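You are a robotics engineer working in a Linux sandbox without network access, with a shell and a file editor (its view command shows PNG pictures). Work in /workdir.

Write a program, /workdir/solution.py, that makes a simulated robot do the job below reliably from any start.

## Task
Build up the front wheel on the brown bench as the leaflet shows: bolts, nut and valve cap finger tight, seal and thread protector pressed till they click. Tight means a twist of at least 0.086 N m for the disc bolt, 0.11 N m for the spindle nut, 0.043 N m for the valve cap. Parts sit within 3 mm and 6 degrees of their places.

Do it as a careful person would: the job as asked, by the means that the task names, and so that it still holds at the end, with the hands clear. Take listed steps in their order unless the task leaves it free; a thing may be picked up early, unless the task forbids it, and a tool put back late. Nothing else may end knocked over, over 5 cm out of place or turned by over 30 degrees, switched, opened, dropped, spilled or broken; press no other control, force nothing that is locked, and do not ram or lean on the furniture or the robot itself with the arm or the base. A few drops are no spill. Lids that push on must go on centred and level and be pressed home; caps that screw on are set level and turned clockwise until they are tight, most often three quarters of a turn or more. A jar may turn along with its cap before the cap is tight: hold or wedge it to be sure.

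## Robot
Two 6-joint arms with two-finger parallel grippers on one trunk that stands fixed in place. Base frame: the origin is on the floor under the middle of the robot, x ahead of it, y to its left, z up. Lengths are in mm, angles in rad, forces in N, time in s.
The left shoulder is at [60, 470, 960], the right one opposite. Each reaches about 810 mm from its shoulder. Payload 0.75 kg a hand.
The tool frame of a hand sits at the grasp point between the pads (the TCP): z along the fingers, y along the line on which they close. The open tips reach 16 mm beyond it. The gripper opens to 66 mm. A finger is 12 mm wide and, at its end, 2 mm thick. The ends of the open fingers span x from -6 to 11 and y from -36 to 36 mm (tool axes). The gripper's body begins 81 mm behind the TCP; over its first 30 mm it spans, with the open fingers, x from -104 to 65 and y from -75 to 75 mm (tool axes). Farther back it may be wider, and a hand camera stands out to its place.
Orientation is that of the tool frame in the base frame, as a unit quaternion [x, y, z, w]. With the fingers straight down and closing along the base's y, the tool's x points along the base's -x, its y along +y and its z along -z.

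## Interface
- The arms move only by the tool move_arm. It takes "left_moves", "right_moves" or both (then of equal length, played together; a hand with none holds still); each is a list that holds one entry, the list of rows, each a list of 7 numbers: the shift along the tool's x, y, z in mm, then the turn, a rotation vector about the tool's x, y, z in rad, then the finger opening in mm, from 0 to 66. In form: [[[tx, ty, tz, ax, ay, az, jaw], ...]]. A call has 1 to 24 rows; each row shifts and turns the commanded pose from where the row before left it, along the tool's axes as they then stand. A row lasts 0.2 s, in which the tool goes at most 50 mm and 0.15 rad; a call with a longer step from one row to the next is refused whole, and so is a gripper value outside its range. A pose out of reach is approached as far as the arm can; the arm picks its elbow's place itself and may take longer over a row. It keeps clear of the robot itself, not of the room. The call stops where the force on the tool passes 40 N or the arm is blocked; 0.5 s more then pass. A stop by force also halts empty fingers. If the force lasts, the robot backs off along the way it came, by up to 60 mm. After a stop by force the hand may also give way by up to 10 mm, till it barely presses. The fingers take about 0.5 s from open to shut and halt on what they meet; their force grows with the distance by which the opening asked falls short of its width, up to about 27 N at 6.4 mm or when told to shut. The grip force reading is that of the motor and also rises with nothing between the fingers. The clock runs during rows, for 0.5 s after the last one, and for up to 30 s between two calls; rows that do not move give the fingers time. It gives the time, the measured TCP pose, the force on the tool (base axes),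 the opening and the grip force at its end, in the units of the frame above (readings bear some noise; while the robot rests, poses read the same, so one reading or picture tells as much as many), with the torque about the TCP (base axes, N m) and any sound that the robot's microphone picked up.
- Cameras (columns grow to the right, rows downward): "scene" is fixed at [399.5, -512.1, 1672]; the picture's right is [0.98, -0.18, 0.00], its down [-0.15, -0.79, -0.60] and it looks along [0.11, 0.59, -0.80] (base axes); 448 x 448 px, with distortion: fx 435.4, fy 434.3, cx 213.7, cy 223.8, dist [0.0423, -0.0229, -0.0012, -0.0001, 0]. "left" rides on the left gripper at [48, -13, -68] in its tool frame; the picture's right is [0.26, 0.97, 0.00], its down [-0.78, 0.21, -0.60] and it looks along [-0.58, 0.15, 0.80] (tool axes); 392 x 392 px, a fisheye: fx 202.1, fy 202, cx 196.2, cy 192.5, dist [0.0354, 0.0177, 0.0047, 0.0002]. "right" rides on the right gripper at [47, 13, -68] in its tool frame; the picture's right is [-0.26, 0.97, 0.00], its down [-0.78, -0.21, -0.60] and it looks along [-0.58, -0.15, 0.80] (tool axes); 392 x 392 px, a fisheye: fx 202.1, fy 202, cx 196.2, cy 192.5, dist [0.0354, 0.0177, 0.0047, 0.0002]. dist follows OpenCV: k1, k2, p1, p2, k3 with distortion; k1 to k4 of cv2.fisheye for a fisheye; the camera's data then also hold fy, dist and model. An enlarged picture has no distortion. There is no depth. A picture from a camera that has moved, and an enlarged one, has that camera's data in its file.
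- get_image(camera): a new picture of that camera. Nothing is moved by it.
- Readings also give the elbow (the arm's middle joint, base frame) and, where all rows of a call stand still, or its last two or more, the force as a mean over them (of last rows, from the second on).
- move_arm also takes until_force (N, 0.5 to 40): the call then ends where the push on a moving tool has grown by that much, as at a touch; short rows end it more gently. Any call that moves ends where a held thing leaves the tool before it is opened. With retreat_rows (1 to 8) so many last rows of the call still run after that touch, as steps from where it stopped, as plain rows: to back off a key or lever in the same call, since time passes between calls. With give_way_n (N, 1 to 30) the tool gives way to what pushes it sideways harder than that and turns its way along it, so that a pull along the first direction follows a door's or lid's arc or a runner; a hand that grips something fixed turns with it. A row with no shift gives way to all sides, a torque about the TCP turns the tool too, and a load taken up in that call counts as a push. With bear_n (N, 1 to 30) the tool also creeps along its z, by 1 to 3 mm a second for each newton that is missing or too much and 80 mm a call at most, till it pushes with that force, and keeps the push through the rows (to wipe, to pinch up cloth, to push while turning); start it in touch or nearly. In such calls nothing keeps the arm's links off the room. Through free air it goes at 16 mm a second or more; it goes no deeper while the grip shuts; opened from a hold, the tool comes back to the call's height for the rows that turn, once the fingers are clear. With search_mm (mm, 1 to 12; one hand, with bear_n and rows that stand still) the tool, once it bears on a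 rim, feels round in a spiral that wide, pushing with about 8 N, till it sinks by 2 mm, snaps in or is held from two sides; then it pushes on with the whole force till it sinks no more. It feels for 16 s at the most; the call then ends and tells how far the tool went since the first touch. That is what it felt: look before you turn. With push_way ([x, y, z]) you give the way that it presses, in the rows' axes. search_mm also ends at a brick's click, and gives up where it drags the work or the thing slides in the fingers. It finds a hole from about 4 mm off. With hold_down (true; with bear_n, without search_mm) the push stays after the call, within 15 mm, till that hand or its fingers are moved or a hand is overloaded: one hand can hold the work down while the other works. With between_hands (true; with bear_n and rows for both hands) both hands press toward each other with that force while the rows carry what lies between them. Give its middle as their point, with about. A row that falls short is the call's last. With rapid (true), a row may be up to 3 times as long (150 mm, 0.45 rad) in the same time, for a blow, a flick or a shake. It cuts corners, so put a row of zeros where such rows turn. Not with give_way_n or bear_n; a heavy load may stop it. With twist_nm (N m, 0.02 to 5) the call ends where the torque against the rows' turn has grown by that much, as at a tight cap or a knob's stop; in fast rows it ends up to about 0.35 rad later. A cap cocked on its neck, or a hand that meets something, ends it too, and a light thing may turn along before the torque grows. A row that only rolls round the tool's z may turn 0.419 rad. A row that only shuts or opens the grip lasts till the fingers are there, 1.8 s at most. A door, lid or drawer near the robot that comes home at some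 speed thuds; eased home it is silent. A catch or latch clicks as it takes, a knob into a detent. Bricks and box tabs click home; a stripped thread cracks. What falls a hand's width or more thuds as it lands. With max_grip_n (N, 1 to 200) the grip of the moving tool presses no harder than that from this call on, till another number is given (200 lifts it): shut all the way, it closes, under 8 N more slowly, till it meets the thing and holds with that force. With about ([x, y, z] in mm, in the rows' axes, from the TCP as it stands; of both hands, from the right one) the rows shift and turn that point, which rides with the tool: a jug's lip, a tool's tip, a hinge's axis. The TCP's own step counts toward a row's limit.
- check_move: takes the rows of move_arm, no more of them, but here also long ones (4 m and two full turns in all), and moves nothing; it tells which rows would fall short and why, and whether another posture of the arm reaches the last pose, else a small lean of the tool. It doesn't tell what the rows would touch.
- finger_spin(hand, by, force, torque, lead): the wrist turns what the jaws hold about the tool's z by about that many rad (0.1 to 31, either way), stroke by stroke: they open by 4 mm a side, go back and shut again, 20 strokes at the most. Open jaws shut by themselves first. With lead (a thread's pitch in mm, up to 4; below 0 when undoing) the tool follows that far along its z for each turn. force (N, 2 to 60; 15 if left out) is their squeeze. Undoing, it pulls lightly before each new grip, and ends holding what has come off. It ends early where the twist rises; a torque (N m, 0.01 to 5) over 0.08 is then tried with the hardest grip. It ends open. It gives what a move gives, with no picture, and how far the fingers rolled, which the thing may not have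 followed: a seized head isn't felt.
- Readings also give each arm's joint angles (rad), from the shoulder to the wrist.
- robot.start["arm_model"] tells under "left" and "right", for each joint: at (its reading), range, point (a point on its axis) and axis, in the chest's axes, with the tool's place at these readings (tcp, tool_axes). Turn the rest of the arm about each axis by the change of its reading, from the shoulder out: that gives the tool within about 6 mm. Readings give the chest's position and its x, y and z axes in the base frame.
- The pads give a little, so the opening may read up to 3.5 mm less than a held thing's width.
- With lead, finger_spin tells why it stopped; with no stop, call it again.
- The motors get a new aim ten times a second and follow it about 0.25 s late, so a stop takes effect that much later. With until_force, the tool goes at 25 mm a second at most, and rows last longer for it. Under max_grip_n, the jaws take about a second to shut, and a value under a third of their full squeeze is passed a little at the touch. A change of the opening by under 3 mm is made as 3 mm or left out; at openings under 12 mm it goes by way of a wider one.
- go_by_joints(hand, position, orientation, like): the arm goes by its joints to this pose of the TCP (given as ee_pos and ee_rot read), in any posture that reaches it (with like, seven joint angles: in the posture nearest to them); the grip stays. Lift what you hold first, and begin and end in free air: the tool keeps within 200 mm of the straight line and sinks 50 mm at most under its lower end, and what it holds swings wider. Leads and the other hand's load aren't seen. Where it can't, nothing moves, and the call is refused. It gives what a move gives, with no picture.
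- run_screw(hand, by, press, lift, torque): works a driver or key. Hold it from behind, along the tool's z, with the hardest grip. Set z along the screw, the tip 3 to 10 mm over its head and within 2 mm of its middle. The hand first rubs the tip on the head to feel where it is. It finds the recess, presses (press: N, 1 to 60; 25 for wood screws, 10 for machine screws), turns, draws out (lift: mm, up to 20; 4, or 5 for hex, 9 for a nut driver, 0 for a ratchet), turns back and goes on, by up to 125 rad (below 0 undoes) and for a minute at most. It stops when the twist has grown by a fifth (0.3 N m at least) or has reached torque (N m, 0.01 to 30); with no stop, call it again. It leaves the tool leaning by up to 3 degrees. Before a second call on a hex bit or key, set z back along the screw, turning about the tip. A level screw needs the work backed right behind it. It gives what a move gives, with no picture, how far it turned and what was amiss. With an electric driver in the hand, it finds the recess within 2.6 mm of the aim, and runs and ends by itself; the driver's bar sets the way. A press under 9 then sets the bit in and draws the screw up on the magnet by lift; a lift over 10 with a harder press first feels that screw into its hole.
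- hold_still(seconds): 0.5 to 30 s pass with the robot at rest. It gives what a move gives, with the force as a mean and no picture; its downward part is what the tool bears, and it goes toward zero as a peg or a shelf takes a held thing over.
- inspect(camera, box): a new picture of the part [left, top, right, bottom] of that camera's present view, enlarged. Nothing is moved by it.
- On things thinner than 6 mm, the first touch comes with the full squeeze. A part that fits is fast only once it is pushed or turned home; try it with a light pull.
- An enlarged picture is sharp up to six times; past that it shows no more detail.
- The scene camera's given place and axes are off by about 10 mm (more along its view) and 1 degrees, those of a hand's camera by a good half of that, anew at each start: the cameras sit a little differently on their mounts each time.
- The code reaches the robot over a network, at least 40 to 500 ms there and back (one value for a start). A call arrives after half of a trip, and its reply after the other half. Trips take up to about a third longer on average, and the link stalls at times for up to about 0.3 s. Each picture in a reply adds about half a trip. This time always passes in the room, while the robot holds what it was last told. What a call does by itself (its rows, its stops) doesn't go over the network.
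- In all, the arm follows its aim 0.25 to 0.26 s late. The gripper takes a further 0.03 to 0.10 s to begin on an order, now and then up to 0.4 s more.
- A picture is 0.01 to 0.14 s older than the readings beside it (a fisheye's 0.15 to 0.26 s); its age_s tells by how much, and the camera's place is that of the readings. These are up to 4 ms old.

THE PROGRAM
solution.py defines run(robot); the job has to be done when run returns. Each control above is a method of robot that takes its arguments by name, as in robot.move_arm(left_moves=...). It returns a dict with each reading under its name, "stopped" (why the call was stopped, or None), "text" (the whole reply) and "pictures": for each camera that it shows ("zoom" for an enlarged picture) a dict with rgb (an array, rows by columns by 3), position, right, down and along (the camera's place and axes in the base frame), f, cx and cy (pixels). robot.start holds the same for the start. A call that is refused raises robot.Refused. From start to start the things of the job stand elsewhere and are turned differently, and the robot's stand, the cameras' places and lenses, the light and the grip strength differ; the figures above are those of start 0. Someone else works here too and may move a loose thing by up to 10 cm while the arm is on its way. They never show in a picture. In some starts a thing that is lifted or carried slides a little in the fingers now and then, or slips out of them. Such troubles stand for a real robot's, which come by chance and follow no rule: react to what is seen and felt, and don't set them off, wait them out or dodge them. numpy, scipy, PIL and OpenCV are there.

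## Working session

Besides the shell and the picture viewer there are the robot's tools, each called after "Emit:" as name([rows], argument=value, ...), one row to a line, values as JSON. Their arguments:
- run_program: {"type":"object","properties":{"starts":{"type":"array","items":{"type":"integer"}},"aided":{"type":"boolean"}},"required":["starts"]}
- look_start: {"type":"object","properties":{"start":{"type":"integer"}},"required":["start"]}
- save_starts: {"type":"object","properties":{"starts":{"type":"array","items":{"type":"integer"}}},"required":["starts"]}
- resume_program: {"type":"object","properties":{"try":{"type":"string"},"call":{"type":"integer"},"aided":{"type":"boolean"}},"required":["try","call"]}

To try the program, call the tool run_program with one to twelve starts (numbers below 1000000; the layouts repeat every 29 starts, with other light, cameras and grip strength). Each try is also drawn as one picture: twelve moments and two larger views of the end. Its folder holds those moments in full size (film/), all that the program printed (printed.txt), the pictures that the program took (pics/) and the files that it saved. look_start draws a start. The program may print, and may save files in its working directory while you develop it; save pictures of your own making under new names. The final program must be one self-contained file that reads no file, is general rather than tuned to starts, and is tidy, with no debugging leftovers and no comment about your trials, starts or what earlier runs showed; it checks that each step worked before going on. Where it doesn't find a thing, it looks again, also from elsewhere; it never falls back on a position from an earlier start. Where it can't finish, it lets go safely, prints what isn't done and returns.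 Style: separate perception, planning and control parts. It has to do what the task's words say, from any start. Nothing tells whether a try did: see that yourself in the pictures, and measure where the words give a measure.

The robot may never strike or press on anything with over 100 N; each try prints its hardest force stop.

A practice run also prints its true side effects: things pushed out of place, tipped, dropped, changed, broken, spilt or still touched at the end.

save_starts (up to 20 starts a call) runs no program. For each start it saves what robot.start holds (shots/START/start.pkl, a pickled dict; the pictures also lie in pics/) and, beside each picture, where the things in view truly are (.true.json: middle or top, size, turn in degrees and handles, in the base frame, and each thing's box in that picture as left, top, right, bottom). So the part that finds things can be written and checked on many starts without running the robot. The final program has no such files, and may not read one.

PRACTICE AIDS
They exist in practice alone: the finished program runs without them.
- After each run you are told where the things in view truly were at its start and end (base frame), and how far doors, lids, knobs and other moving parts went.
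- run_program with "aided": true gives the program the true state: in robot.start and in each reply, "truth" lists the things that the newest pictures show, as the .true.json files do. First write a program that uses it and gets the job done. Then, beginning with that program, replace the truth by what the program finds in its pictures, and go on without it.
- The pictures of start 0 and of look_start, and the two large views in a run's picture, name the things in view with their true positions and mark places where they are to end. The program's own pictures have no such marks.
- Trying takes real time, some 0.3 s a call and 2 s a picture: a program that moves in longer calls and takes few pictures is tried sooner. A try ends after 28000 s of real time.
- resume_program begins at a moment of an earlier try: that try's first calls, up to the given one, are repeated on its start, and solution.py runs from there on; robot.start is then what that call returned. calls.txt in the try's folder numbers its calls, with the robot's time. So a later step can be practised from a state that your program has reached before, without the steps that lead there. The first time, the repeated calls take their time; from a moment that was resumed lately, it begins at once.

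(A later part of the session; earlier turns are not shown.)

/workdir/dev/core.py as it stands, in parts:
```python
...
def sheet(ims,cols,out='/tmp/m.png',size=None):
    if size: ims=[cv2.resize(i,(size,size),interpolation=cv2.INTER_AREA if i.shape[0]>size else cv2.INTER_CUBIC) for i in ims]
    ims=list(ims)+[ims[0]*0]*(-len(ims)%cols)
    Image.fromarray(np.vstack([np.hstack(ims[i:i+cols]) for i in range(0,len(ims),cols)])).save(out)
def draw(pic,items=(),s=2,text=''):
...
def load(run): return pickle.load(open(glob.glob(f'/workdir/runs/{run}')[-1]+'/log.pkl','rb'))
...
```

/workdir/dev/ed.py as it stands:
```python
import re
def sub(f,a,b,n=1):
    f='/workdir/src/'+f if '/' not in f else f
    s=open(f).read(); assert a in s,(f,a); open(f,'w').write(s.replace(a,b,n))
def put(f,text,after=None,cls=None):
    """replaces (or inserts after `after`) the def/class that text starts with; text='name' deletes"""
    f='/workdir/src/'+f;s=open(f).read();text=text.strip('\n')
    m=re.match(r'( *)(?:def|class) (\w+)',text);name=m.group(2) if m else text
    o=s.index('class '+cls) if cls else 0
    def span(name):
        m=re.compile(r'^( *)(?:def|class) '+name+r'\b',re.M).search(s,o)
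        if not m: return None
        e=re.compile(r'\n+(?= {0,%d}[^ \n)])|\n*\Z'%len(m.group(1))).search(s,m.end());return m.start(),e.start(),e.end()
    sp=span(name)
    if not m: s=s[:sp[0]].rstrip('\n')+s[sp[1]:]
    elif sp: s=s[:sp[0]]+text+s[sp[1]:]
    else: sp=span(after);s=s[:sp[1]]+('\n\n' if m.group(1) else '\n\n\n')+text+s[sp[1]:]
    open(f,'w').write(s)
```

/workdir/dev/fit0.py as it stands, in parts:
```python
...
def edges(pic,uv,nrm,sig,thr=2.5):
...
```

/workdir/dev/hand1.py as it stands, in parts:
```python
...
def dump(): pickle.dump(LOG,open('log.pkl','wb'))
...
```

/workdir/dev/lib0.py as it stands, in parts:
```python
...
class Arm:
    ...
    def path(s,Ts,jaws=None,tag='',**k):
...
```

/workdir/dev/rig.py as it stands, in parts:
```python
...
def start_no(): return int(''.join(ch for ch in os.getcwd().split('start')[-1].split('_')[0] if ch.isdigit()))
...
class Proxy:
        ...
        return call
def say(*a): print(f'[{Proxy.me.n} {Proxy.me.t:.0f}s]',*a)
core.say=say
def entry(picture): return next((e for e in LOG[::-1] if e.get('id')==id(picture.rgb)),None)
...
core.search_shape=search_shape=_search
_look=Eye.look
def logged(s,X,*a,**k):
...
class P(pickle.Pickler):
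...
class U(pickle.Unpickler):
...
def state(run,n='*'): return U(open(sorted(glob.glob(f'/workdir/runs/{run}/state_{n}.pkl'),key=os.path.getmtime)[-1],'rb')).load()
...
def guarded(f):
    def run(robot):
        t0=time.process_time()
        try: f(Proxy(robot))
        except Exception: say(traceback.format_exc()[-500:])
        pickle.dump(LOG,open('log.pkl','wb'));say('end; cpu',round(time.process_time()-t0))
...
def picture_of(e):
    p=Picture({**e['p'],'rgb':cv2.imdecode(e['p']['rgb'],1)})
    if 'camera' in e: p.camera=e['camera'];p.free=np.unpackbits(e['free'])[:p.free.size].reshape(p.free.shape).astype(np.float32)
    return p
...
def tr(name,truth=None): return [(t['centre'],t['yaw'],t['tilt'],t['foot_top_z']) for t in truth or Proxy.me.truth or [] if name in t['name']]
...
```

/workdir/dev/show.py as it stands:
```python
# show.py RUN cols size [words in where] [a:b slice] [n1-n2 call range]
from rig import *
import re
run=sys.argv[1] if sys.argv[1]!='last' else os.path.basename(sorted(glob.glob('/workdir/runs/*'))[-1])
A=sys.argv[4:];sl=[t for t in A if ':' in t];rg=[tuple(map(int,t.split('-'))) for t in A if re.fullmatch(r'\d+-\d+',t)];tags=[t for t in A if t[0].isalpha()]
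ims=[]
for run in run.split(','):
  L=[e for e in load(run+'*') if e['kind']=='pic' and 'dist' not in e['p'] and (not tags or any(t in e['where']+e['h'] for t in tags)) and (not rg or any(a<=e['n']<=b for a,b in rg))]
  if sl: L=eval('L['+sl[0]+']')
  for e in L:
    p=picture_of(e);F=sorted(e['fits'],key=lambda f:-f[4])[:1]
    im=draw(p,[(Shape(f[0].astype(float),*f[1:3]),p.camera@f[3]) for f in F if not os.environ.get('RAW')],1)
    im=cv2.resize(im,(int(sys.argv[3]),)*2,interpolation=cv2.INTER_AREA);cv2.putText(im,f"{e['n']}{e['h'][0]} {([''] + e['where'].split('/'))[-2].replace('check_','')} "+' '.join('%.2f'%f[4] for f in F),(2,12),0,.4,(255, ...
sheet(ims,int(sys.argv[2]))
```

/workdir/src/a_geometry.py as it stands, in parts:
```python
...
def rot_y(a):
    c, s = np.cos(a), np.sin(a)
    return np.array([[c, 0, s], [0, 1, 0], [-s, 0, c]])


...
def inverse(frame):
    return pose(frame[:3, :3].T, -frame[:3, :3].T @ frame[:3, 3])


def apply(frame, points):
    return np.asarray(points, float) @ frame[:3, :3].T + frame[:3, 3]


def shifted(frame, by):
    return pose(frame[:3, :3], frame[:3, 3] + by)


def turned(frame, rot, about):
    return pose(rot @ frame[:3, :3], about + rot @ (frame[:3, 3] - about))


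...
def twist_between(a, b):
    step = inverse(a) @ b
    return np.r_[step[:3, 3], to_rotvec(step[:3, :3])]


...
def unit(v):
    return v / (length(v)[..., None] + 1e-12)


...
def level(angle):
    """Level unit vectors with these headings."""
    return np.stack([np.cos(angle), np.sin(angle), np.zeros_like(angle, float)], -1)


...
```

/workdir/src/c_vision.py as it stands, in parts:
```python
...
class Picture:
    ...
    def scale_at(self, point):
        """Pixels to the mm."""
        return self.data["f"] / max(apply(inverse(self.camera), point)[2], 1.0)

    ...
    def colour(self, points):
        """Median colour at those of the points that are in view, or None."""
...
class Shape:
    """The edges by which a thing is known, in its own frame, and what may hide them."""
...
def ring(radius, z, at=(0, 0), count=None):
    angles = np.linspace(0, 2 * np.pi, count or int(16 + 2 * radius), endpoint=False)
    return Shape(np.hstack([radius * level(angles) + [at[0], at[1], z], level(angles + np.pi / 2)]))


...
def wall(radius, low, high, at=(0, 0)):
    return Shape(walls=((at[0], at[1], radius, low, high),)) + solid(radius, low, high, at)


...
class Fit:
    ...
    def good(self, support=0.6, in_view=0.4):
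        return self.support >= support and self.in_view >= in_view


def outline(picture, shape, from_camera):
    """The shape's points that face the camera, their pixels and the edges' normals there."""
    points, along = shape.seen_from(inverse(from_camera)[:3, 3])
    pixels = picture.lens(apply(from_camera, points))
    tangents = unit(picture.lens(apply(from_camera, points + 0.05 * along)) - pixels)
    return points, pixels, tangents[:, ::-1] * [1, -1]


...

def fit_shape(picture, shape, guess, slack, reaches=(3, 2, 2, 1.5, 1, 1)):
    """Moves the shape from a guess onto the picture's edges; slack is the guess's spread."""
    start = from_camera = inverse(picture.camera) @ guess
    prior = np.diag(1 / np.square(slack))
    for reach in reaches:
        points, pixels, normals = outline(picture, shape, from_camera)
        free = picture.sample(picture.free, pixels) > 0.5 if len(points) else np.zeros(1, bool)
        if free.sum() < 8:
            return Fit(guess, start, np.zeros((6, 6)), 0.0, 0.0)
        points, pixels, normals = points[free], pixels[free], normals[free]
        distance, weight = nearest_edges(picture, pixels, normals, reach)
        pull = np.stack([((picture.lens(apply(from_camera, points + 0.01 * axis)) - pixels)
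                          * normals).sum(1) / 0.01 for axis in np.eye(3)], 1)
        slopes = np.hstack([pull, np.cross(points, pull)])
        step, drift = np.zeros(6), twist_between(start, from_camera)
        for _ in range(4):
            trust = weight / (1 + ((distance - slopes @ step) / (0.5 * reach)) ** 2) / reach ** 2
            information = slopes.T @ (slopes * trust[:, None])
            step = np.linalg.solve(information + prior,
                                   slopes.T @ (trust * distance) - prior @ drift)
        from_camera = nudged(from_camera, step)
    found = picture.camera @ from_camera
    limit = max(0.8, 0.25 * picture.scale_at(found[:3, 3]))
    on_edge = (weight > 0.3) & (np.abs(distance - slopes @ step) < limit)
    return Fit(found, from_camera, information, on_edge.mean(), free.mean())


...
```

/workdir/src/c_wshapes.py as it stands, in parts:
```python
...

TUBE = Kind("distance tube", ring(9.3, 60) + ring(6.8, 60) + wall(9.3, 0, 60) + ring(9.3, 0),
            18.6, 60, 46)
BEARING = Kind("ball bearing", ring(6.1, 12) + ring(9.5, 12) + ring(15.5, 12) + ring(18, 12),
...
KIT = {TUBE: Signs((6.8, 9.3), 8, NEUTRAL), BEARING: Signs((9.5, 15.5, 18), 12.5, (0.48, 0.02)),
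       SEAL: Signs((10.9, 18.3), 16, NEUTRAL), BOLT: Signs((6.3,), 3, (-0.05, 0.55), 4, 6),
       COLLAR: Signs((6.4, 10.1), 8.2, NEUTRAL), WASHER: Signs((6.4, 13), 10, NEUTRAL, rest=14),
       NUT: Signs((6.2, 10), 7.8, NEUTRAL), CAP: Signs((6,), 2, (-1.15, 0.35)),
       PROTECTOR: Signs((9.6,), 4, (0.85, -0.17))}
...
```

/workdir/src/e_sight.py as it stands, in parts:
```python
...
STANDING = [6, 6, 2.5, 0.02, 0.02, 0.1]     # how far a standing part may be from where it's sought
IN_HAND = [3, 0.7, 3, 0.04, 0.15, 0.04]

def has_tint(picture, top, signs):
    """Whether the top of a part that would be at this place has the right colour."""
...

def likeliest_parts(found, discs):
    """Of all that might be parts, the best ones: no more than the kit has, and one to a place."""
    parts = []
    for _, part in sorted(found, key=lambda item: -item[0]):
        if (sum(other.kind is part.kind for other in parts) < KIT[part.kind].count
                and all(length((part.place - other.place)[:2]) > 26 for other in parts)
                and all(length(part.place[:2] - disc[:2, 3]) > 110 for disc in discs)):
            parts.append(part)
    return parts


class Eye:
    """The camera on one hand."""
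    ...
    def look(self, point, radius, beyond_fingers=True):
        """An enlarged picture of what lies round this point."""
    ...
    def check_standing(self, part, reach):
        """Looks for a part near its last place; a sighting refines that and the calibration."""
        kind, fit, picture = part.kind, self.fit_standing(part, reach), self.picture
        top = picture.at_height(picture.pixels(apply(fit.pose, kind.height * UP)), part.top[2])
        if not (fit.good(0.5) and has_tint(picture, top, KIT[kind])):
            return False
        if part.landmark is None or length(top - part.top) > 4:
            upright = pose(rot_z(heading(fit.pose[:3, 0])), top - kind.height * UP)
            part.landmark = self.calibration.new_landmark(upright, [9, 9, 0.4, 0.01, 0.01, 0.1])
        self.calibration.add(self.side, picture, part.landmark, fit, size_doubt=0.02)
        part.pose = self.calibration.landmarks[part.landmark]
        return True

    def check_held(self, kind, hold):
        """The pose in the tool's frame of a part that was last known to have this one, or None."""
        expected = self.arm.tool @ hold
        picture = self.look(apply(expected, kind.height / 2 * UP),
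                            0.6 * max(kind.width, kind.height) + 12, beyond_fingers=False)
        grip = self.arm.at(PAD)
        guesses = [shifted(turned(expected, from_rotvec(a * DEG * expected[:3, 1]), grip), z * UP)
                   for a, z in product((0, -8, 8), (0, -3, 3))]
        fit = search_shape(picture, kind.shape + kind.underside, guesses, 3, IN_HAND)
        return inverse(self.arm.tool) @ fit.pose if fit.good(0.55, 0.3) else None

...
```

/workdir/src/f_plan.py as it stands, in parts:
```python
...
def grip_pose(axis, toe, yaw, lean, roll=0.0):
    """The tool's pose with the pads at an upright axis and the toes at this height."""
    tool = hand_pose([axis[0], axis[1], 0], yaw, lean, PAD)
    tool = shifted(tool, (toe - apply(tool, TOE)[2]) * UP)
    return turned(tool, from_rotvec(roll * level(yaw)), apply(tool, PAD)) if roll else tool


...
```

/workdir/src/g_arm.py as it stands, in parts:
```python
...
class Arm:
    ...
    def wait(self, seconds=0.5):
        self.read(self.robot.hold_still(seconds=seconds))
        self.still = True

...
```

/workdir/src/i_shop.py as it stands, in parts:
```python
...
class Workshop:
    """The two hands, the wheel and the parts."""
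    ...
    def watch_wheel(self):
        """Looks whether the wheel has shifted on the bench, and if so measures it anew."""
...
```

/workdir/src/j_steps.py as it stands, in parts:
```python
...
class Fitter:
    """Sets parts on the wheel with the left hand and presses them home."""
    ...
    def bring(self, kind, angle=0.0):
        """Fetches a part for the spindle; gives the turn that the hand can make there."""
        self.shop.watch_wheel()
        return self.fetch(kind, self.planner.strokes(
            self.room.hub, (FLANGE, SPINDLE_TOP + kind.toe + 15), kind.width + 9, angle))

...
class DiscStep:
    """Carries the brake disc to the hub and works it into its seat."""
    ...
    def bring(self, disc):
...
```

Emit:
run_program(starts=[0,6], aided=true)

```text
start 0: the program ran to its end; ended at 500 s after 373 calls; force stops 0; side effects: fw tube is still touched; picture: runs/043_start0/film.png
truly, at the start (base frame, mm): long distance tube middle [605.0, -216.0, 770.0], turned 5.0 degrees; ball bearing middle [557.0, -161.0, 746.0], turned -123.0 degrees; brake disc middle [609.0, 601.0, 758.0], turned -96.0 degrees; short collar middle [415.0, -240.0, 751.0], turned -30.0 degrees; spindle washer middle [407.0, -109.0, 755.0], turned -89.0 degrees; dust seal middle [467.0, -157.0, 744.0], turned 0.0 degrees; disc bolt middle [477.0, -286.0, 758.0], turned -83.0 degrees; disc bolt middle [516.0, -282.0, 758.0], turned -83.0 degrees; disc bolt middle [556.0, -277.0, 758.0], turned -83.0 degrees; disc bolt middle [596.0, -273.0, 758.0], turned -83.0 degrees; spindle nut middle [413.0, -48.0, 745.0], turned -99.0 degrees; thread protector middle [409.0, 464.0, 748.0], turned -111.0 degrees; valve cap middle [412.0, -11.0, 748.0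], turned -55.0 degrees; washer peg middle [407.0, -109.0, 749.0], turned -89.0 degrees; bolt block middle [536.0, -280.0, 750.0], turned -83.0 degrees; red lead middle [479.0, -450.0, 743.0]
truly, at the end (base frame, mm): long distance tube middle [706.0, 178.0, 948.0], turned -32.0 degrees; ball bearing middle [557.0, -161.0, 746.0], turned -123.0 degrees; brake disc middle [609.0, 601.0, 758.0], turned -96.0 degrees; short collar middle [415.0, -240.0, 751.0], turned -30.0 degrees; spindle washer middle [407.0, -109.0, 755.0], turned -89.0 degrees; dust seal middle [467.0, -157.0, 744.0], turned 0.0 degrees; disc bolt middle [477.0, -286.0, 758.0], turned -83.0 degrees; disc bolt middle [516.0, -282.0, 758.0], turned -83.0 degrees; disc bolt middle [556.0, -277.0, 758.0], turned -83.0 degrees; disc bolt middle [596.0, -273.0, 758.0], turned -83.0 degrees; spindle nut middle [413.0, -48.0, 745.0], turned -99.0 degrees; thread protector middle [409.0, 464.0, 748.0], turned -111.0 degrees; valve cap middle [412.0, -11.0, 748.0], turned -55.0 degrees; bench wheel middle [705.0, 180.0, 826.0], turned -90.0 degrees; leaflet middle [946.0, 186.0, 1033.0], turned -89.0 degrees; red lead middle [479.0, -450.0, 743.0]
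[248 325s] CHECKPOINT survey
[252 334s] wheel [ 0.04 -0.1   0.  ] 0.0048196298319548815 0.8284313725490197
[272 368s] hold distance tube 18.3 [-2.33  1.67  1.22  1.25 -0.08  0.  ]
[299 411s] fetched distance tube 45.01664043401511
[303 419s] hold distance tube 18.0 [-9.78 -1.52 -0.65 -1.49 10.87  0.02]
[306 423s] over [-0.13 -0.01  2.71]
[309 426s] hold distance tube 18.0 None
[309 426s] in [ 1.46 -1.62 -0.85]
[312 430s] hold distance tube 18.0 [ 4.89  0.55  2.39  0.71 -4.92 -0.1 ]
[321 440s] over [-0.15  0.15  4.52]
[324 443s] hold distance tube 18.0 [ 0.47  0.23  0.88  0.48 -3.58 -0.  ]
[324 443s] in [ 2.99 -1.52  1.72]
[327 447s] hold distance tube 18.0 [-2.52 -0.35 -0.83 -0.65  4.13 -0.  ]
[336 456s] over [ 0.75 -0.08  4.26]
[339 460s] hold distance tube 18.0 [-3.68 -0.04 -0.36 -0.09  4.16  0.  ]
[339 460s] in [ 1.48 -0.62 -0.49]
[342 464s] hold distance tube 18.0 [ 0.8  -0.03 -0.45  0.09 -0.24 -0.  ]
[345 467s] over [0.67 0.92 3.66]
[348 470s] hold distance tube 18.0 [-1.07 -0.1   0.75 -0.01  0.59  0.  ]
[348 470s] in [ 0.91  0.32 -0.03]
[351 474s] hold distance tube 18.0 [-0.42 -0.05  2.83 -0.28  1.91 -0.  ]
[356 480s] over [-0.7  -0.08  3.47]
[359 483s] hold distance tube 18.0 [ 1.82  1.05 -2.59  0.85 -2.85  0.05]
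[359 483s] in [ 4.71 -1.36  0.3 ]
[362 486s] hold distance tube 18.0 [-4.45 -0.96 -0.45 -0.8   4.23 -0.  ]
[369 494s] over [-0.44 -0.25  3.86]
[372 497s] hold distance tube 17.7 [ 1.77  0.85  0.69  0.71 -1.62 -0.01]
[372 497s] in [ 4.02 -3.07  0.15]
[373 500s] y", line 57, in run
    try: f(Proxy(robot))
         ~^^^^^^^^^^^^^^
  File "solution.py", line 7, in run
    F.fit_tube();checkpoint(shop,'tube')
    ~~~~~~~~~~^^
  File "/workdir/src/j_steps.py", line 85, in fit_tube
    self.enter(self.on_spindle(SPINDLE_TOP), yaw)
    ~~~~~~~~~~^^^^^^^^^^^^^^^^^^^^^^^^^^^^^^^^^^^
  File "/workdir/src/j_steps.py", line 43, in enter
    raise Trouble(f"the {hand.part.kind.name} doesn't go in its place")
core.Trouble: the distance tube doesn't go in its place

[373 500s] end; cpu 39

start 6: the program ran to its end; ended at 473 s after 328 calls; force stops 0; side effects: none; picture: runs/043_start6/film.png
truly, at the start (base frame, mm): long distance tube middle [470.0, -223.0, 770.0], turned 148.0 degrees; ball bearing middle [420.0, -159.0, 746.0], turned 71.0 degrees; brake disc middle [352.0, 667.0, 758.0], turned -84.0 degrees; short collar middle [620.0, -208.0, 751.0], turned -56.0 degrees; spindle washer middle [260.0, -59.0, 755.0], turned -85.0 degrees; dust seal middle [405.0, -87.0, 744.0], turned 180.0 degrees; disc bolt middle [255.0, -227.0, 758.0], turned -88.0 degrees; disc bolt middle [295.0, -226.0, 758.0], turned -88.0 degrees; disc bolt middle [335.0, -225.0, 758.0], turned -88.0 degrees; disc bolt middle [375.0, -224.0, 758.0], turned -88.0 degrees; spindle nut middle [355.0, -68.0, 745.0], turned -102.0 degrees; thread protector middle [273.0, 350.0, 748.0], turned -121.0 degrees; valve cap middle [265.0, 175.0, 748.0], turned -121.0 degrees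; bolt block middle [315.0, -225.0, 750.0], turned -88.0 degrees; washer peg middle [260.0, -59.0, 749.0], turned -85.0 degrees; red plug middle [426.0, -378.0, 746.0], turned -90.0 degrees
truly, at the end (base frame, mm): ball bearing middle [420.0, -159.0, 746.0], turned 71.0 degrees; brake disc middle [352.0, 667.0, 758.0], turned -84.0 degrees; short collar middle [620.0, -208.0, 751.0], turned -56.0 degrees; spindle washer middle [260.0, -59.0, 755.0], turned -85.0 degrees; dust seal middle [405.0, -87.0, 744.0], turned 180.0 degrees; disc bolt middle [255.0, -227.0, 758.0], turned -88.0 degrees; disc bolt middle [295.0, -226.0, 758.0], turned -88.0 degrees; disc bolt middle [335.0, -225.0, 758.0], turned -88.0 degrees; disc bolt middle [375.0, -224.0, 758.0], turned -88.0 degrees; spindle nut middle [420.0, -20.0, 745.0], turned -98.0 degrees; thread protector middle [273.0, 350.0, 748.0], turned -121.0 degrees; valve cap middle [265.0, 175.0, 748.0], turned -121.0 degrees; bolt block middle [315.0, -225.0, 750.0], turned -88.0 degrees; washer peg middle [260.0, -59.0, 749.0], turned -85.0 degrees; red plug middle [426.0, -378.0, 746.0], turned -90.0 degrees; red lead middle [329.0, -400.0, 743.0]
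[243 338s] CHECKPOINT survey
[247 345s] wheel [0.34 0.07 0.  ] 0.07243163849637474 0.8
[267 381s] hold distance tube 17.8 [-1.44  0.67  1.68  1.14 -0.33 -0.  ]
[292 418s] fetched distance tube 20.027694684151736
[295 424s] hold distance tube 18.1 [-0.8   0.14  0.87  0.24 -0.38 -0.  ]
[310 438s] over [0.04 0.19 3.65]
[313 441s] hold distance tube 18.1 [-0.7   0.5  -0.04  0.14  1.13  0.  ]
[313 441s] in [-0.15  0.04 -7.11]
[317 450s] CHECKPOINT tube
[320 453s] wheel [0.33 0.02 0.  ] 0.043097803588612364 0.8341463414634146
[328 473s] and if kind in STANDS else self.ferry)(part, leans)
    ~~~~~~~~~~~~~~~~~~~~~~~~~~~~~~~~~~~~~~~~~~~~~~~~~~~~~~~^^^^^^^^^^^^^
  File "/workdir/src/i_shop.py", line 138, in ferry
    self.use(hand).take(part)
    ~~~~~~~~~~~~~~~~~~~^^^^^^
  File "/workdir/src/h_handling.py", line 63, in take
    self.see(part, 5)
    ~~~~~~~~^^^^^^^^^
  File "/workdir/src/h_handling.py", line 53, in see
    raise Trouble(f"the {part.kind.name} isn't where it was")
core.Trouble: the ball bearing isn't where it was

[328 473s] end; cpu 52
```

```bash
cd /workdir/dev && python3 show.py 043_start0,043_start6 5 260 255-312 320-330
```

```text
(no output)
```

View /tmp/m.png

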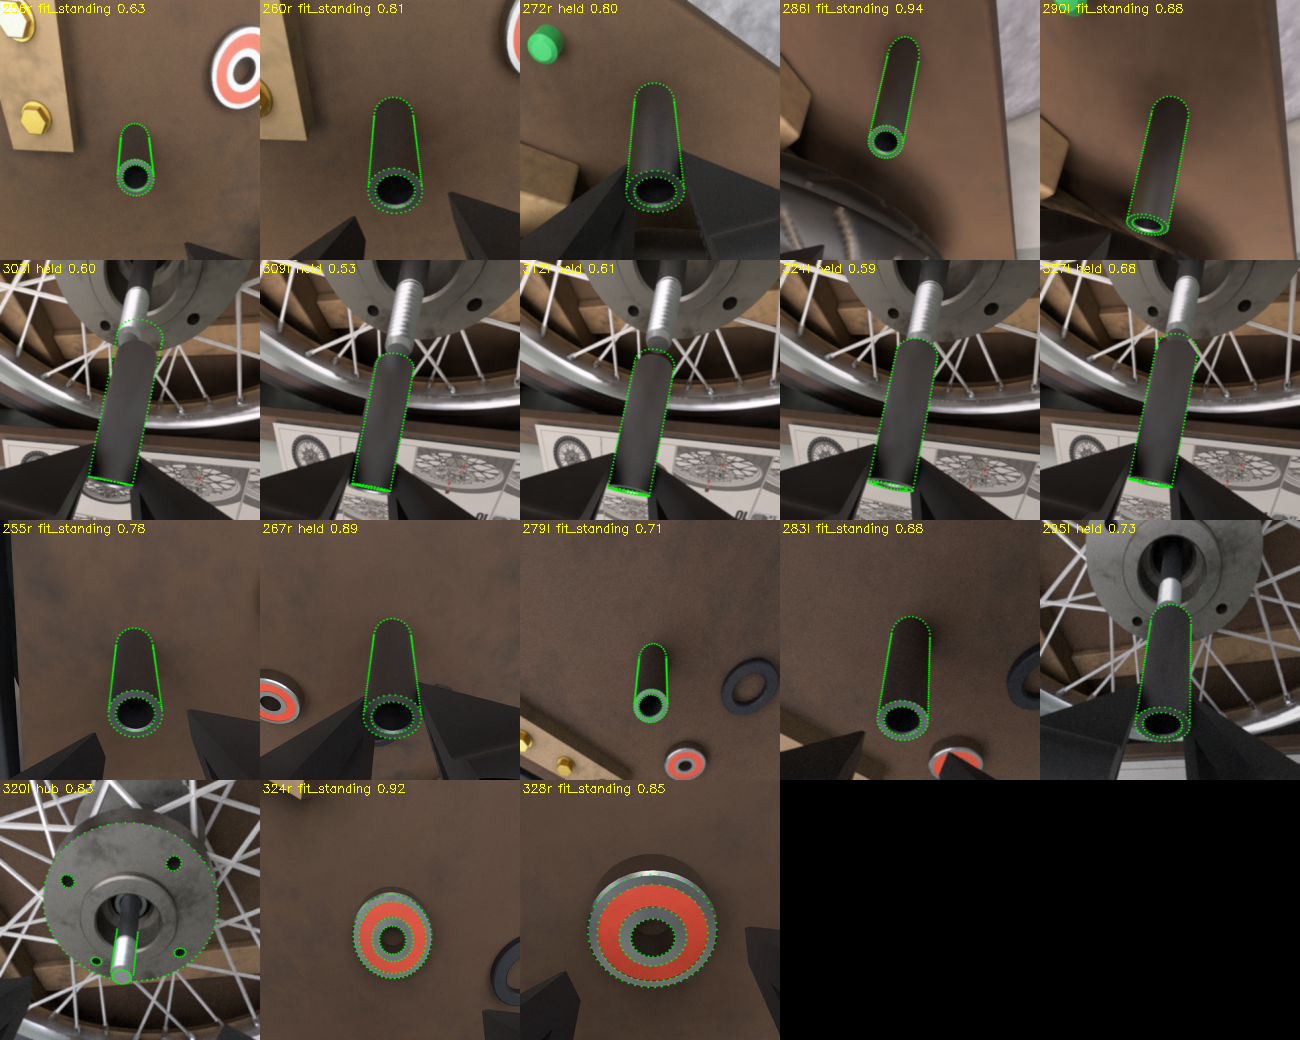

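```bash
cd /workdir/dev && cat > /tmp/e.py <<'EOF'
from ed import *
sub('c_wshapes.py','wall(9.3, 0, 60) + ring(9.3, 0),\n            18.6,','wall(9.5, 0, 59.5) + ring(9.5, 0.3),\n            19,')
put('c_vision.py','''
def edge_score(picture, shape, guess, gap=1.5):
    """How well the shape in this pose lies on edges, from 0 to 1."""
    _, pixels, normals = outline(picture, shape, inverse(picture.camera) @ guess)
    contrast = picture.contrast(pixels, normals, gap)
    return (contrast / (contrast + 10)).mean()
''',after='fit_shape')
put('e_sight.py','''
    def check_held(self, kind, hold):
        """The pose in the tool's frame of a part that was last known to have this one, or None."""
        tool = self.arm.tool
        picture = self.look(apply(tool @ hold, kind.height / 2 * UP),
                            0.6 * max(kind.width, kind.height) + 12, beyond_fingers=False)
        fit = fit_held(picture, kind, tool, hold)
        return inverse(tool) @ fit.pose if fit.good(0.5, 0.3) else None
''')
put('e_sight.py','''
def fit_held(picture, kind, tool, hold):
    """The fit of a part between the pads, where it may have slid or swivelled."""
    shape = kind.shape + kind.underside
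    best = fit_shape(picture, shape, tool @ hold, IN_HAND)
    if best.support < 0.75:
        across = unit(np.cross(PAD - LENS, [0, 1, 0]))
        slid = [tool @ shifted(turned(hold, rot_y(a * DEG), PAD), s * across + d * unit(PAD - LENS))
                for a, s, d in product(range(-20, 21, 5), np.arange(-8, 8, 0.5), (-6, -3, 0, 3, 6))]
        slid.sort(key=lambda guess: -edge_score(picture, shape, guess))
        other = max((fit_shape(picture, shape, guess, IN_HAND) for guess in slid[:6]),
                    key=lambda fit: fit.support)
        if other.support > best.support + 0.12:
            return other
    return best
''',after='likeliest_parts')
sub('e_sight.py','IN_HAND = [3, 0.7, 3, 0.04, 0.15, 0.04]','IN_HAND = [1, 0.4, 1, 0.015, 0.04, 0.04]')
sub('e_sight.py','if not (fit.good(0.5) and has_tint(picture, top, KIT[kind])):','if not fit.good(0.5) or reach > 10 and not has_tint(picture, top, KIT[kind]):')
sub('/workdir/dev/rig.py','_look=Eye.look','''_fh=core.fit_held
def _held(picture,kind,tool,hold):
    f=_fh(picture,kind,tool,hold);e=entry(picture);shape=kind.shape+kind.underside
    if e: e['fits'].append((shape.edges.astype(np.float32),shape.walls,shape.solids,f.from_camera,f.support,f.in_view));e.update(hold=hold,part=kind.name)
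    return f
core.fit_held=_held
_look=Eye.look''')
sub('/workdir/dev/rig.py',"def say(*a): print(f'[{Proxy.me.n} {Proxy.me.t:.0f}s]',*a)","""def say(*a,loud=False):
    t=f'[{Proxy.me.n} {Proxy.me.t:.0f}s] '+' '.join('%.2f'%x if isinstance(x,float) else str(x) for x in a)
    open('said.txt','a').write(t+'\\n')
    if loud or a[0]=='CHECKPOINT': print(t)""")
sub('/workdir/dev/rig.py',"say(traceback.format_exc()[-500:])","say(' < '.join(f'{f.name}:{f.lineno}' for f in traceback.extract_tb(sys.exc_info()[2])[:0:-1]),repr(sys.exc_info()[1]),loud=True)")
EOF
PYTHONPATH=. python3 /tmp/e.py
cat > held1.py <<'EOF'
from rig import *
for run,leans in(('043_start0',{'right':10,'left':45}),('043_start6',{'right':10,'left':20})):
  for e in load(run):
    if e['kind']=='pic' and 'check_held' in e['where']:
        hold=inverse(grip_pose([0,0],46,0,leans[e['h']]*DEG));t=time.time();f=fit_held(picture_of(e),TUBE,e['tool'],hold)
        print(e['n'],e['h'],twist_between(e['tool']@hold,f.pose)/[1,1,1,DEG,DEG,DEG],'%.2f %.1fs'%(f.support,time.time()-t),apply(f.pose,30*UP),tr('tube',e['truth'] or [{'name':''}]))
EOF
python3 held1.py
```

```text
272 right [ 0.    0.89 -0.75  0.69 -1.29 -0.  ] 0.72 0.9s [407.36  42.67 790.33] [([407.0, 41.0, 790.0], 26.0, 1, [760.0, 820.0])]
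303 left [ 0.02  0.34  0.13  0.67 -1.08 -0.  ] 0.73 0.8s [705.03 187.28 947.95] [([707.0, 184.0, 948.0], -38.0, 1, [918.0, 978.0])]
309 left [-1.35 -0.15  0.06 -0.19  1.5   0.  ] 0.65 0.9s [708.96 181.32 940.93] [([710.0, 178.0, 941.0], -38.0, 10, [909.0, 973.0])]
312 left [-0.91 -0.44  0.23 -0.26  1.18  0.  ] 0.74 0.8s [706.01 182.41 947.75] [([707.0, 180.0, 948.0], -38.0, 9, [916.0, 979.0])]
324 left [-2.75 -0.45  0.47 -0.18  1.77 -0.  ] 0.66 0.8s [706.25 182.62 940.47] [([708.0, 179.0, 940.0], -37.0, 4, [910.0, 971.0])]
327 left [-2.35 -0.44  0.26 -0.4   2.13 -0.  ] 0.63 0.8s [704.2  184.13 948.88] [([705.0, 181.0, 949.0], -37.0, 2, [918.0, 979.0])]
339 left [-7.01 -0.56  0.46 -0.89 10.61  0.12] 0.80 0.9s [710.38 181.55 939.32] [([710.0, 179.0, 940.0], -36.0, 1, [910.0, 970.0])]
342 left [-8.   -0.74  0.18 -0.78 10.83  0.1 ] 0.79 0.8s [705.42 183.23 947.41] [([707.0, 180.0, 948.0], -36.0, 1, [918.0, 978.0])]
348 left [-6.41 -0.52  0.68 -0.68 10.24  0.09] 0.71 0.8s [708.92 183.01 940.02] [([708.0, 180.0, 940.0], -36.0, 4, [910.0, 971.0])]
351 left [-6.55 -0.57  0.28 -0.77  9.94  0.07] 0.70 0.8s [704.88 183.06 949.34] [([705.0, 181.0, 950.0], -36.0, 3, [920.0, 980.0])]
359 left [-9.19 -0.4   1.33 -0.71 10.35  0.06] 0.82 0.8s [707.04 182.67 940.2 ] [([708.0, 179.0, 940.0], -34.0, 3, [910.0, 971.0])]
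362 left [-9.68 -0.53  1.32 -0.62 10.54  0.08] 0.77 0.8s [704.53 184.1  946.57] [([706.0, 181.0, 947.0], -33.0, 2, [916.0, 977.0])]
372 left [-12.03  -0.38   1.96  -0.82  14.49   0.11] 0.70 0.8s [707.78 180.47 940.12] [([709.0, 177.0, 940.0], -32.0, 2, [910.0, 971.0])]
267 right [-0.29  0.23  1.03  0.86 -1.09 -0.  ] 0.77 0.0s [ 332.84 -126.79  788.66] [([336.0, -124.0, 788.0], 168.0, 1, [758.0, 818.0])]
295 left [-0.41  0.12  0.1   0.08 -0.11  0.  ] 0.69 0.8s [552.   225.89 951.98] [([553.0, 232.0, 951.0], -154.0, 1, [922.0, 981.0])]
313 left [-1.16  0.49  0.16  0.16  0.96  0.  ] 0.60 0.8s [554.6  223.69 932.51] [([556.0, 229.0, 932.0], -155.0, 1, [902.0, 962.0])]
```

```bash
cd /workdir/dev && cat >> rig.py <<'EOF'
def checkpoint(shop,name):
    shop.left.arm.wait();shop.stage=name;P(open(f'state_{Proxy.me.n}.pkl','wb')).dump(shop);say('cp',name);print(f'{name}@{Proxy.me.n}',end=' ')
def auto(robot):
    """the workshop of the checkpoint at which this try resumes, or a new one"""
    if robot.start['time_s']<1: shop=Workshop(robot);shop.stage=None;return shop
    for f in sorted(glob.glob(f'/workdir/runs/0[4-9]*_start{start_no()}/state_*.pkl')+glob.glob(f'/workdir/runs/[1-9]*_start{start_no()}/state_*.pkl'))[::-1]:
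        shop=U(open(f,'rb')).load()
        if np.abs(shop.left.arm.posture-robot.start['left_joint angles']).max()<.0015 and np.abs(shop.left.arm.force-robot.start['left_wrist_force']).max()<.05:
            robot.n=int(f.split('_')[-1][:-4]);return shop
def stages(shop,steps):
    names=[None]+[n for n,_ in steps]
    for n,f in steps[names.index(shop.stage):]: f();checkpoint(shop,n)
EOF
python3 - <<'EOF'
from rig import *
for run,n,s in(('043_start0',248,'survey'),('043_start6',243,'survey'),('043_start6',317,'tube')):
    Proxy.me=Proxy.__new__(Proxy);shop=state(run,n);shop.stage=s;P(open(f'/workdir/runs/{run}/state_{n}.pkl','wb')).dump(shop)
EOF
cat > ../solution.py <<'EOF'
import sys; sys.path.insert(0,'/workdir/dev')
from rig import *
@guarded
def run(robot):
    shop=auto(robot);F=Fitter(shop);D=DiscStep(shop.left)
    stages(shop,[('bearings',shop.get_bearings),('survey',shop.survey),('tube',F.fit_tube),('bearing',F.fit_bearing),('seal',F.fit_seal),('brought',lambda:(shop.watch_wheel(),D.bring(shop.disc))),('disc',D.seat)])
EOF
```

```text
(no output)
```

Emit:
resume_program(try="043_start0", call=248, aided=true)

```text
start 0: the program ran to its end; ended at 325 s after 0 calls; force stops 0; side effects: none; picture: runs/044_start0/film.png
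truly, at the start (base frame, mm): long distance tube middle [605.0, -216.0, 770.0], turned 5.0 degrees; ball bearing middle [557.0, -161.0, 746.0], turned -123.0 degrees; brake disc middle [609.0, 601.0, 758.0], turned -96.0 degrees; short collar middle [415.0, -240.0, 751.0], turned -30.0 degrees; spindle washer middle [407.0, -109.0, 755.0], turned -89.0 degrees; dust seal middle [467.0, -157.0, 744.0], turned 0.0 degrees; disc bolt middle [477.0, -286.0, 758.0], turned -83.0 degrees; disc bolt middle [516.0, -282.0, 758.0], turned -83.0 degrees; disc bolt middle [556.0, -277.0, 758.0], turned -83.0 degrees; disc bolt middle [596.0, -273.0, 758.0], turned -83.0 degrees; spindle nut middle [413.0, -48.0, 745.0], turned -99.0 degrees; thread protector middle [409.0, 464.0, 748.0], turned -111.0 degrees; valve cap middle [412.0, -11.0, 748.0], turned -55.0 degrees; washer peg middle [407.0, -109.0, 749.0], turned -89.0 degrees; bolt block middle [536.0, -280.0, 750.0], turned -83.0 degrees; red lead middle [479.0, -450.0, 743.0]
truly, at the end (base frame, mm): brake disc middle [609.0, 601.0, 758.0], turned -96.0 degrees; short collar middle [415.0, -240.0, 751.0], turned -30.0 degrees; spindle washer middle [407.0, -109.0, 755.0], turned -89.0 degrees; dust seal middle [467.0, -157.0, 744.0], turned 0.0 degrees; disc bolt middle [477.0, -286.0, 758.0], turned -83.0 degrees; disc bolt middle [516.0, -282.0, 758.0], turned -83.0 degrees; disc bolt middle [556.0, -277.0, 758.0], turned -83.0 degrees; disc bolt middle [596.0, -273.0, 758.0], turned -83.0 degrees; spindle nut middle [413.0, -48.0, 745.0], turned -99.0 degrees; thread protector middle [409.0, 464.0, 748.0], turned -111.0 degrees; valve cap middle [412.0, -11.0, 748.0], turned -55.0 degrees; bolt block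 middle [536.0, -280.0, 750.0], turned -83.0 degrees; washer peg middle [407.0, -109.0, 749.0], turned -89.0 degrees; red lead middle [479.0, -450.0, 743.0]; disc rest middle [609.0, 601.0, 748.0], turned -6.0 degrees; bench wheel middle [705.0, 180.0, 826.0], turned -90.0 degrees
[0 325s] __init__:9 < run:5 AttributeError("'NoneType' object has no attribute 'room'")
```

Emit:
resume_program(try="043_start6", call=317, aided=true)

```text
start 6: the program ran to its end; ended at 450 s after 0 calls; force stops 0; side effects: none; picture: runs/045_start6/film.png
truly, at the start (base frame, mm): long distance tube middle [470.0, -223.0, 770.0], turned 148.0 degrees; ball bearing middle [420.0, -159.0, 746.0], turned 71.0 degrees; brake disc middle [352.0, 667.0, 758.0], turned -84.0 degrees; short collar middle [620.0, -208.0, 751.0], turned -56.0 degrees; spindle washer middle [260.0, -59.0, 755.0], turned -85.0 degrees; dust seal middle [405.0, -87.0, 744.0], turned 180.0 degrees; disc bolt middle [255.0, -227.0, 758.0], turned -88.0 degrees; disc bolt middle [295.0, -226.0, 758.0], turned -88.0 degrees; disc bolt middle [335.0, -225.0, 758.0], turned -88.0 degrees; disc bolt middle [375.0, -224.0, 758.0], turned -88.0 degrees; spindle nut middle [355.0, -68.0, 745.0], turned -102.0 degrees; thread protector middle [273.0, 350.0, 748.0], turned -121.0 degrees; valve cap middle [265.0, 175.0, 748.0], turned -121.0 degrees; bolt block middle [315.0, -225.0, 750.0], turned -88.0 degrees; washer peg middle [260.0, -59.0, 749.0], turned -85.0 degrees; red plug middle [426.0, -378.0, 746.0], turned -90.0 degrees
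truly, at the end (base frame, mm): ball bearing middle [420.0, -159.0, 746.0], turned 71.0 degrees; brake disc middle [352.0, 667.0, 758.0], turned -84.0 degrees; short collar middle [620.0, -208.0, 751.0], turned -56.0 degrees; spindle washer middle [260.0, -59.0, 755.0], turned -85.0 degrees; dust seal middle [405.0, -87.0, 744.0], turned 180.0 degrees; disc bolt middle [255.0, -227.0, 758.0], turned -88.0 degrees; disc bolt middle [295.0, -226.0, 758.0], turned -88.0 degrees; disc bolt middle [335.0, -225.0, 758.0], turned -88.0 degrees; disc bolt middle [375.0, -224.0, 758.0], turned -88.0 degrees; spindle nut middle [420.0, -20.0, 745.0], turned -98.0 degrees; thread protector middle [273.0, 350.0, 748.0], turned -121.0 degrees; valve cap middle [265.0, 175.0, 748.0], turned -121.0 degrees; bench wheel middle [555.0, 230.0, 826.0], turned -90.0 degrees; leaflet middle [794.0, 230.0, 1033.0], turned -90.0 degrees; green lead middle [329.0, -499.0, 743.0]; green plug middle [426.0, -476.0, 746.0], turned -90.0 degrees
[0 450s] __init__:9 < run:5 AttributeError("'NoneType' object has no attribute 'room'")
```

```bash
cd /workdir/dev && python3 - <<'EOF'
from ed import *
sub('/workdir/dev/rig.py',"shop.stage=name;","shop.stage=name;shop.t=Proxy.me.t;")
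sub('/workdir/dev/rig.py',"<.0015 and np.abs(shop.left.arm.force-robot.start['left_wrist_force']).max()<.05:","<.01 and abs(getattr(shop,'t',0)-robot.start['time_s'])<.6:")
from rig import *
for run,n in(('043_start0',248),('043_start6',243),('043_start6',317)):
    Proxy.me=Proxy.__new__(Proxy);shop=state(run,n);shop.t=[e for e in load(run) if e['n']==n][0]['t'];P(open(f'/workdir/runs/{run}/state_{n}.pkl','wb')).dump(shop);print(shop.t)
EOF
```

```text
324.7
337.5
449.9
```

Emit:
resume_program(try="043_start0", call=248, aided=true)

```text
start 0: the program ran to its end; ended at 345 s after 8 calls; force stops 0; side effects: none; picture: runs/046_start0/film.png
truly, at the start (base frame, mm): long distance tube middle [605.0, -216.0, 770.0], turned 5.0 degrees; ball bearing middle [557.0, -161.0, 746.0], turned -123.0 degrees; brake disc middle [609.0, 601.0, 758.0], turned -96.0 degrees; short collar middle [415.0, -240.0, 751.0], turned -30.0 degrees; spindle washer middle [407.0, -109.0, 755.0], turned -89.0 degrees; dust seal middle [467.0, -157.0, 744.0], turned 0.0 degrees; disc bolt middle [477.0, -286.0, 758.0], turned -83.0 degrees; disc bolt middle [516.0, -282.0, 758.0], turned -83.0 degrees; disc bolt middle [556.0, -277.0, 758.0], turned -83.0 degrees; disc bolt middle [596.0, -273.0, 758.0], turned -83.0 degrees; spindle nut middle [413.0, -48.0, 745.0], turned -99.0 degrees; thread protector middle [409.0, 464.0, 748.0], turned -111.0 degrees; valve cap middle [412.0, -11.0, 748.0], turned -55.0 degrees; washer peg middle [407.0, -109.0, 749.0], turned -89.0 degrees; bolt block middle [536.0, -280.0, 750.0], turned -83.0 degrees; red lead middle [479.0, -450.0, 743.0]
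truly, at the end (base frame, mm): long distance tube middle [605.0, -216.0, 770.0], turned 5.0 degrees; ball bearing middle [557.0, -161.0, 746.0], turned -123.0 degrees; brake disc middle [609.0, 601.0, 758.0], turned -96.0 degrees; short collar middle [415.0, -240.0, 751.0], turned -30.0 degrees; spindle washer middle [407.0, -109.0, 755.0], turned -89.0 degrees; dust seal middle [467.0, -157.0, 744.0], turned 0.0 degrees; disc bolt middle [477.0, -286.0, 758.0], turned -83.0 degrees; disc bolt middle [516.0, -282.0, 758.0], turned -83.0 degrees; disc bolt middle [556.0, -277.0, 758.0], turned -83.0 degrees; disc bolt middle [596.0, -273.0, 758.0], turned -83.0 degrees; spindle nut middle [413.0, -48.0, 745.0], turned -99.0 degrees; thread protector middle [409.0, 464.0, 748.0], turned -111.0 degrees; valve cap middle [412.0, -11.0, 748.0], turned -55.0 degrees; bolt block middle [536.0, -280.0, 750.0], turned -83.0 degrees; red plug middle [576.0, -428.0, 746.0], turned -90.0 degrees; washer peg middle [407.0, -109.0, 749.0], turned -89.0 degrees
[256 345s] see:53 < take:60 < ferry:138 < fetch:126 < fetch:22 < bring:18 < fit_tube:84 < stages:98 < run:6 Trouble("the distance tube isn't where it was")
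```

```bash
cd /workdir/dev && cat > /tmp/t.py <<'EOF'
from rig import *
ims=[]
for run,n in(('046_start0',256),('043_start0',260),('043_start6',283)):
    e=[e for e in load(run) if e['n']==n][0];p=picture_of(e);f=e['fits'][0];P_=p.camera@f[3];top=apply(P_,60*UP)
    own,bench=(p.colour(top+r*level(np.arange(24)*15*DEG)) for r in(8,27));print(f[4],f[5],own,bench,-np.diff(np.log((own+8)/(bench+8))))
    uv=p.pixels(apply(P_,30*UP)).astype(int);h=int(p.scale_at(top)*32);p.rgb=(255*(p.rgb/255)**.6).astype(np.uint8)
    im=draw(p,[(Shape(f[0].astype(float)[::2],*f[1:3]),P_)],4);ims.append(im[max(0,4*(uv[1]-h)):4*(uv[1]+h),max(0,4*(uv[0]-h)):4*(uv[0]+h)])
sheet(ims,3,size=430)
EOF
PYTHONPATH=. python3 /tmp/t.py
```

```text
Traceback (most recent call last):
  File "/tmp/t.py", line 1, in <module>
    from rig import *
  File "/workdir/dev/rig.py", line 2, in <module>
    from core import *
  File "/workdir/dev/core.py", line 4, in <module>
    for _f in sorted(glob.glob('/workdir/src/*.py')): exec(compile(open(_f).read(),_f,'exec'))
                                                      ~~~~^^^^^^^^^^^^^^^^^^^^^^^^^^^^^^^^^^^^
  File "/workdir/src/a_geometry.py", line 6, in <module>
    import cv2
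ModuleNotFoundError: No module named 'cv2'
```

View /tmp/m.png

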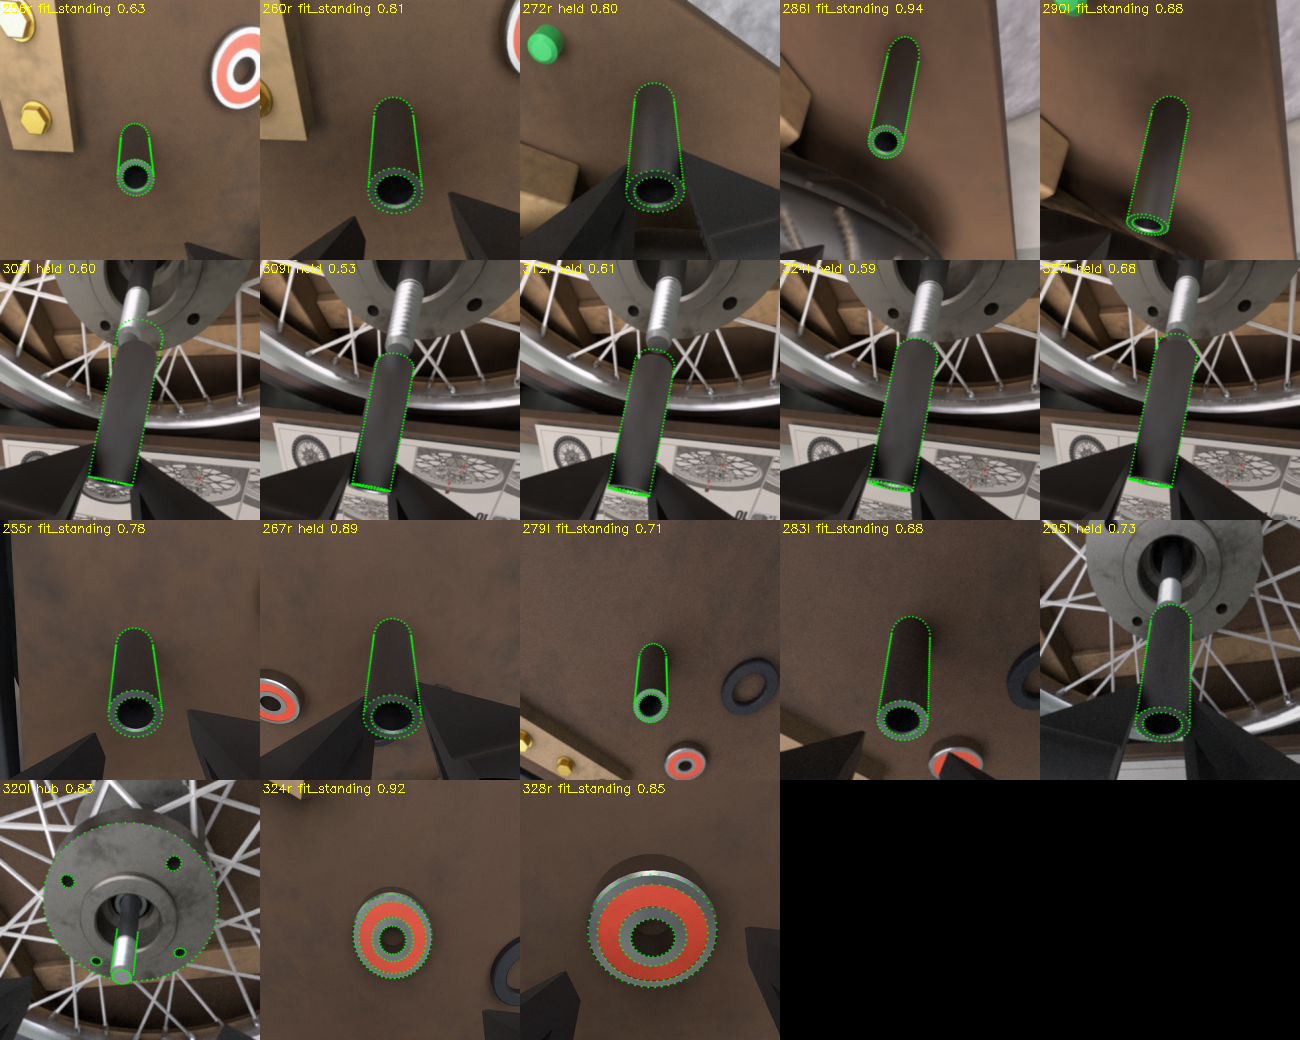

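```bash
cd /workdir/dev && python3 - < /tmp/t.py
```

```text
0.4779874213836478 1.0 [118.  119.5 122. ] [108.   85.5  67. ] [-0.23 -0.24]
0.80625 1.0 [63.5 66.  65. ] [85.  67.5 53. ] [-0.24 -0.2 ]
0.875 1.0 [ 95.  100.  104.5] [75. 60. 50.] [-0.25 -0.2 ]
```

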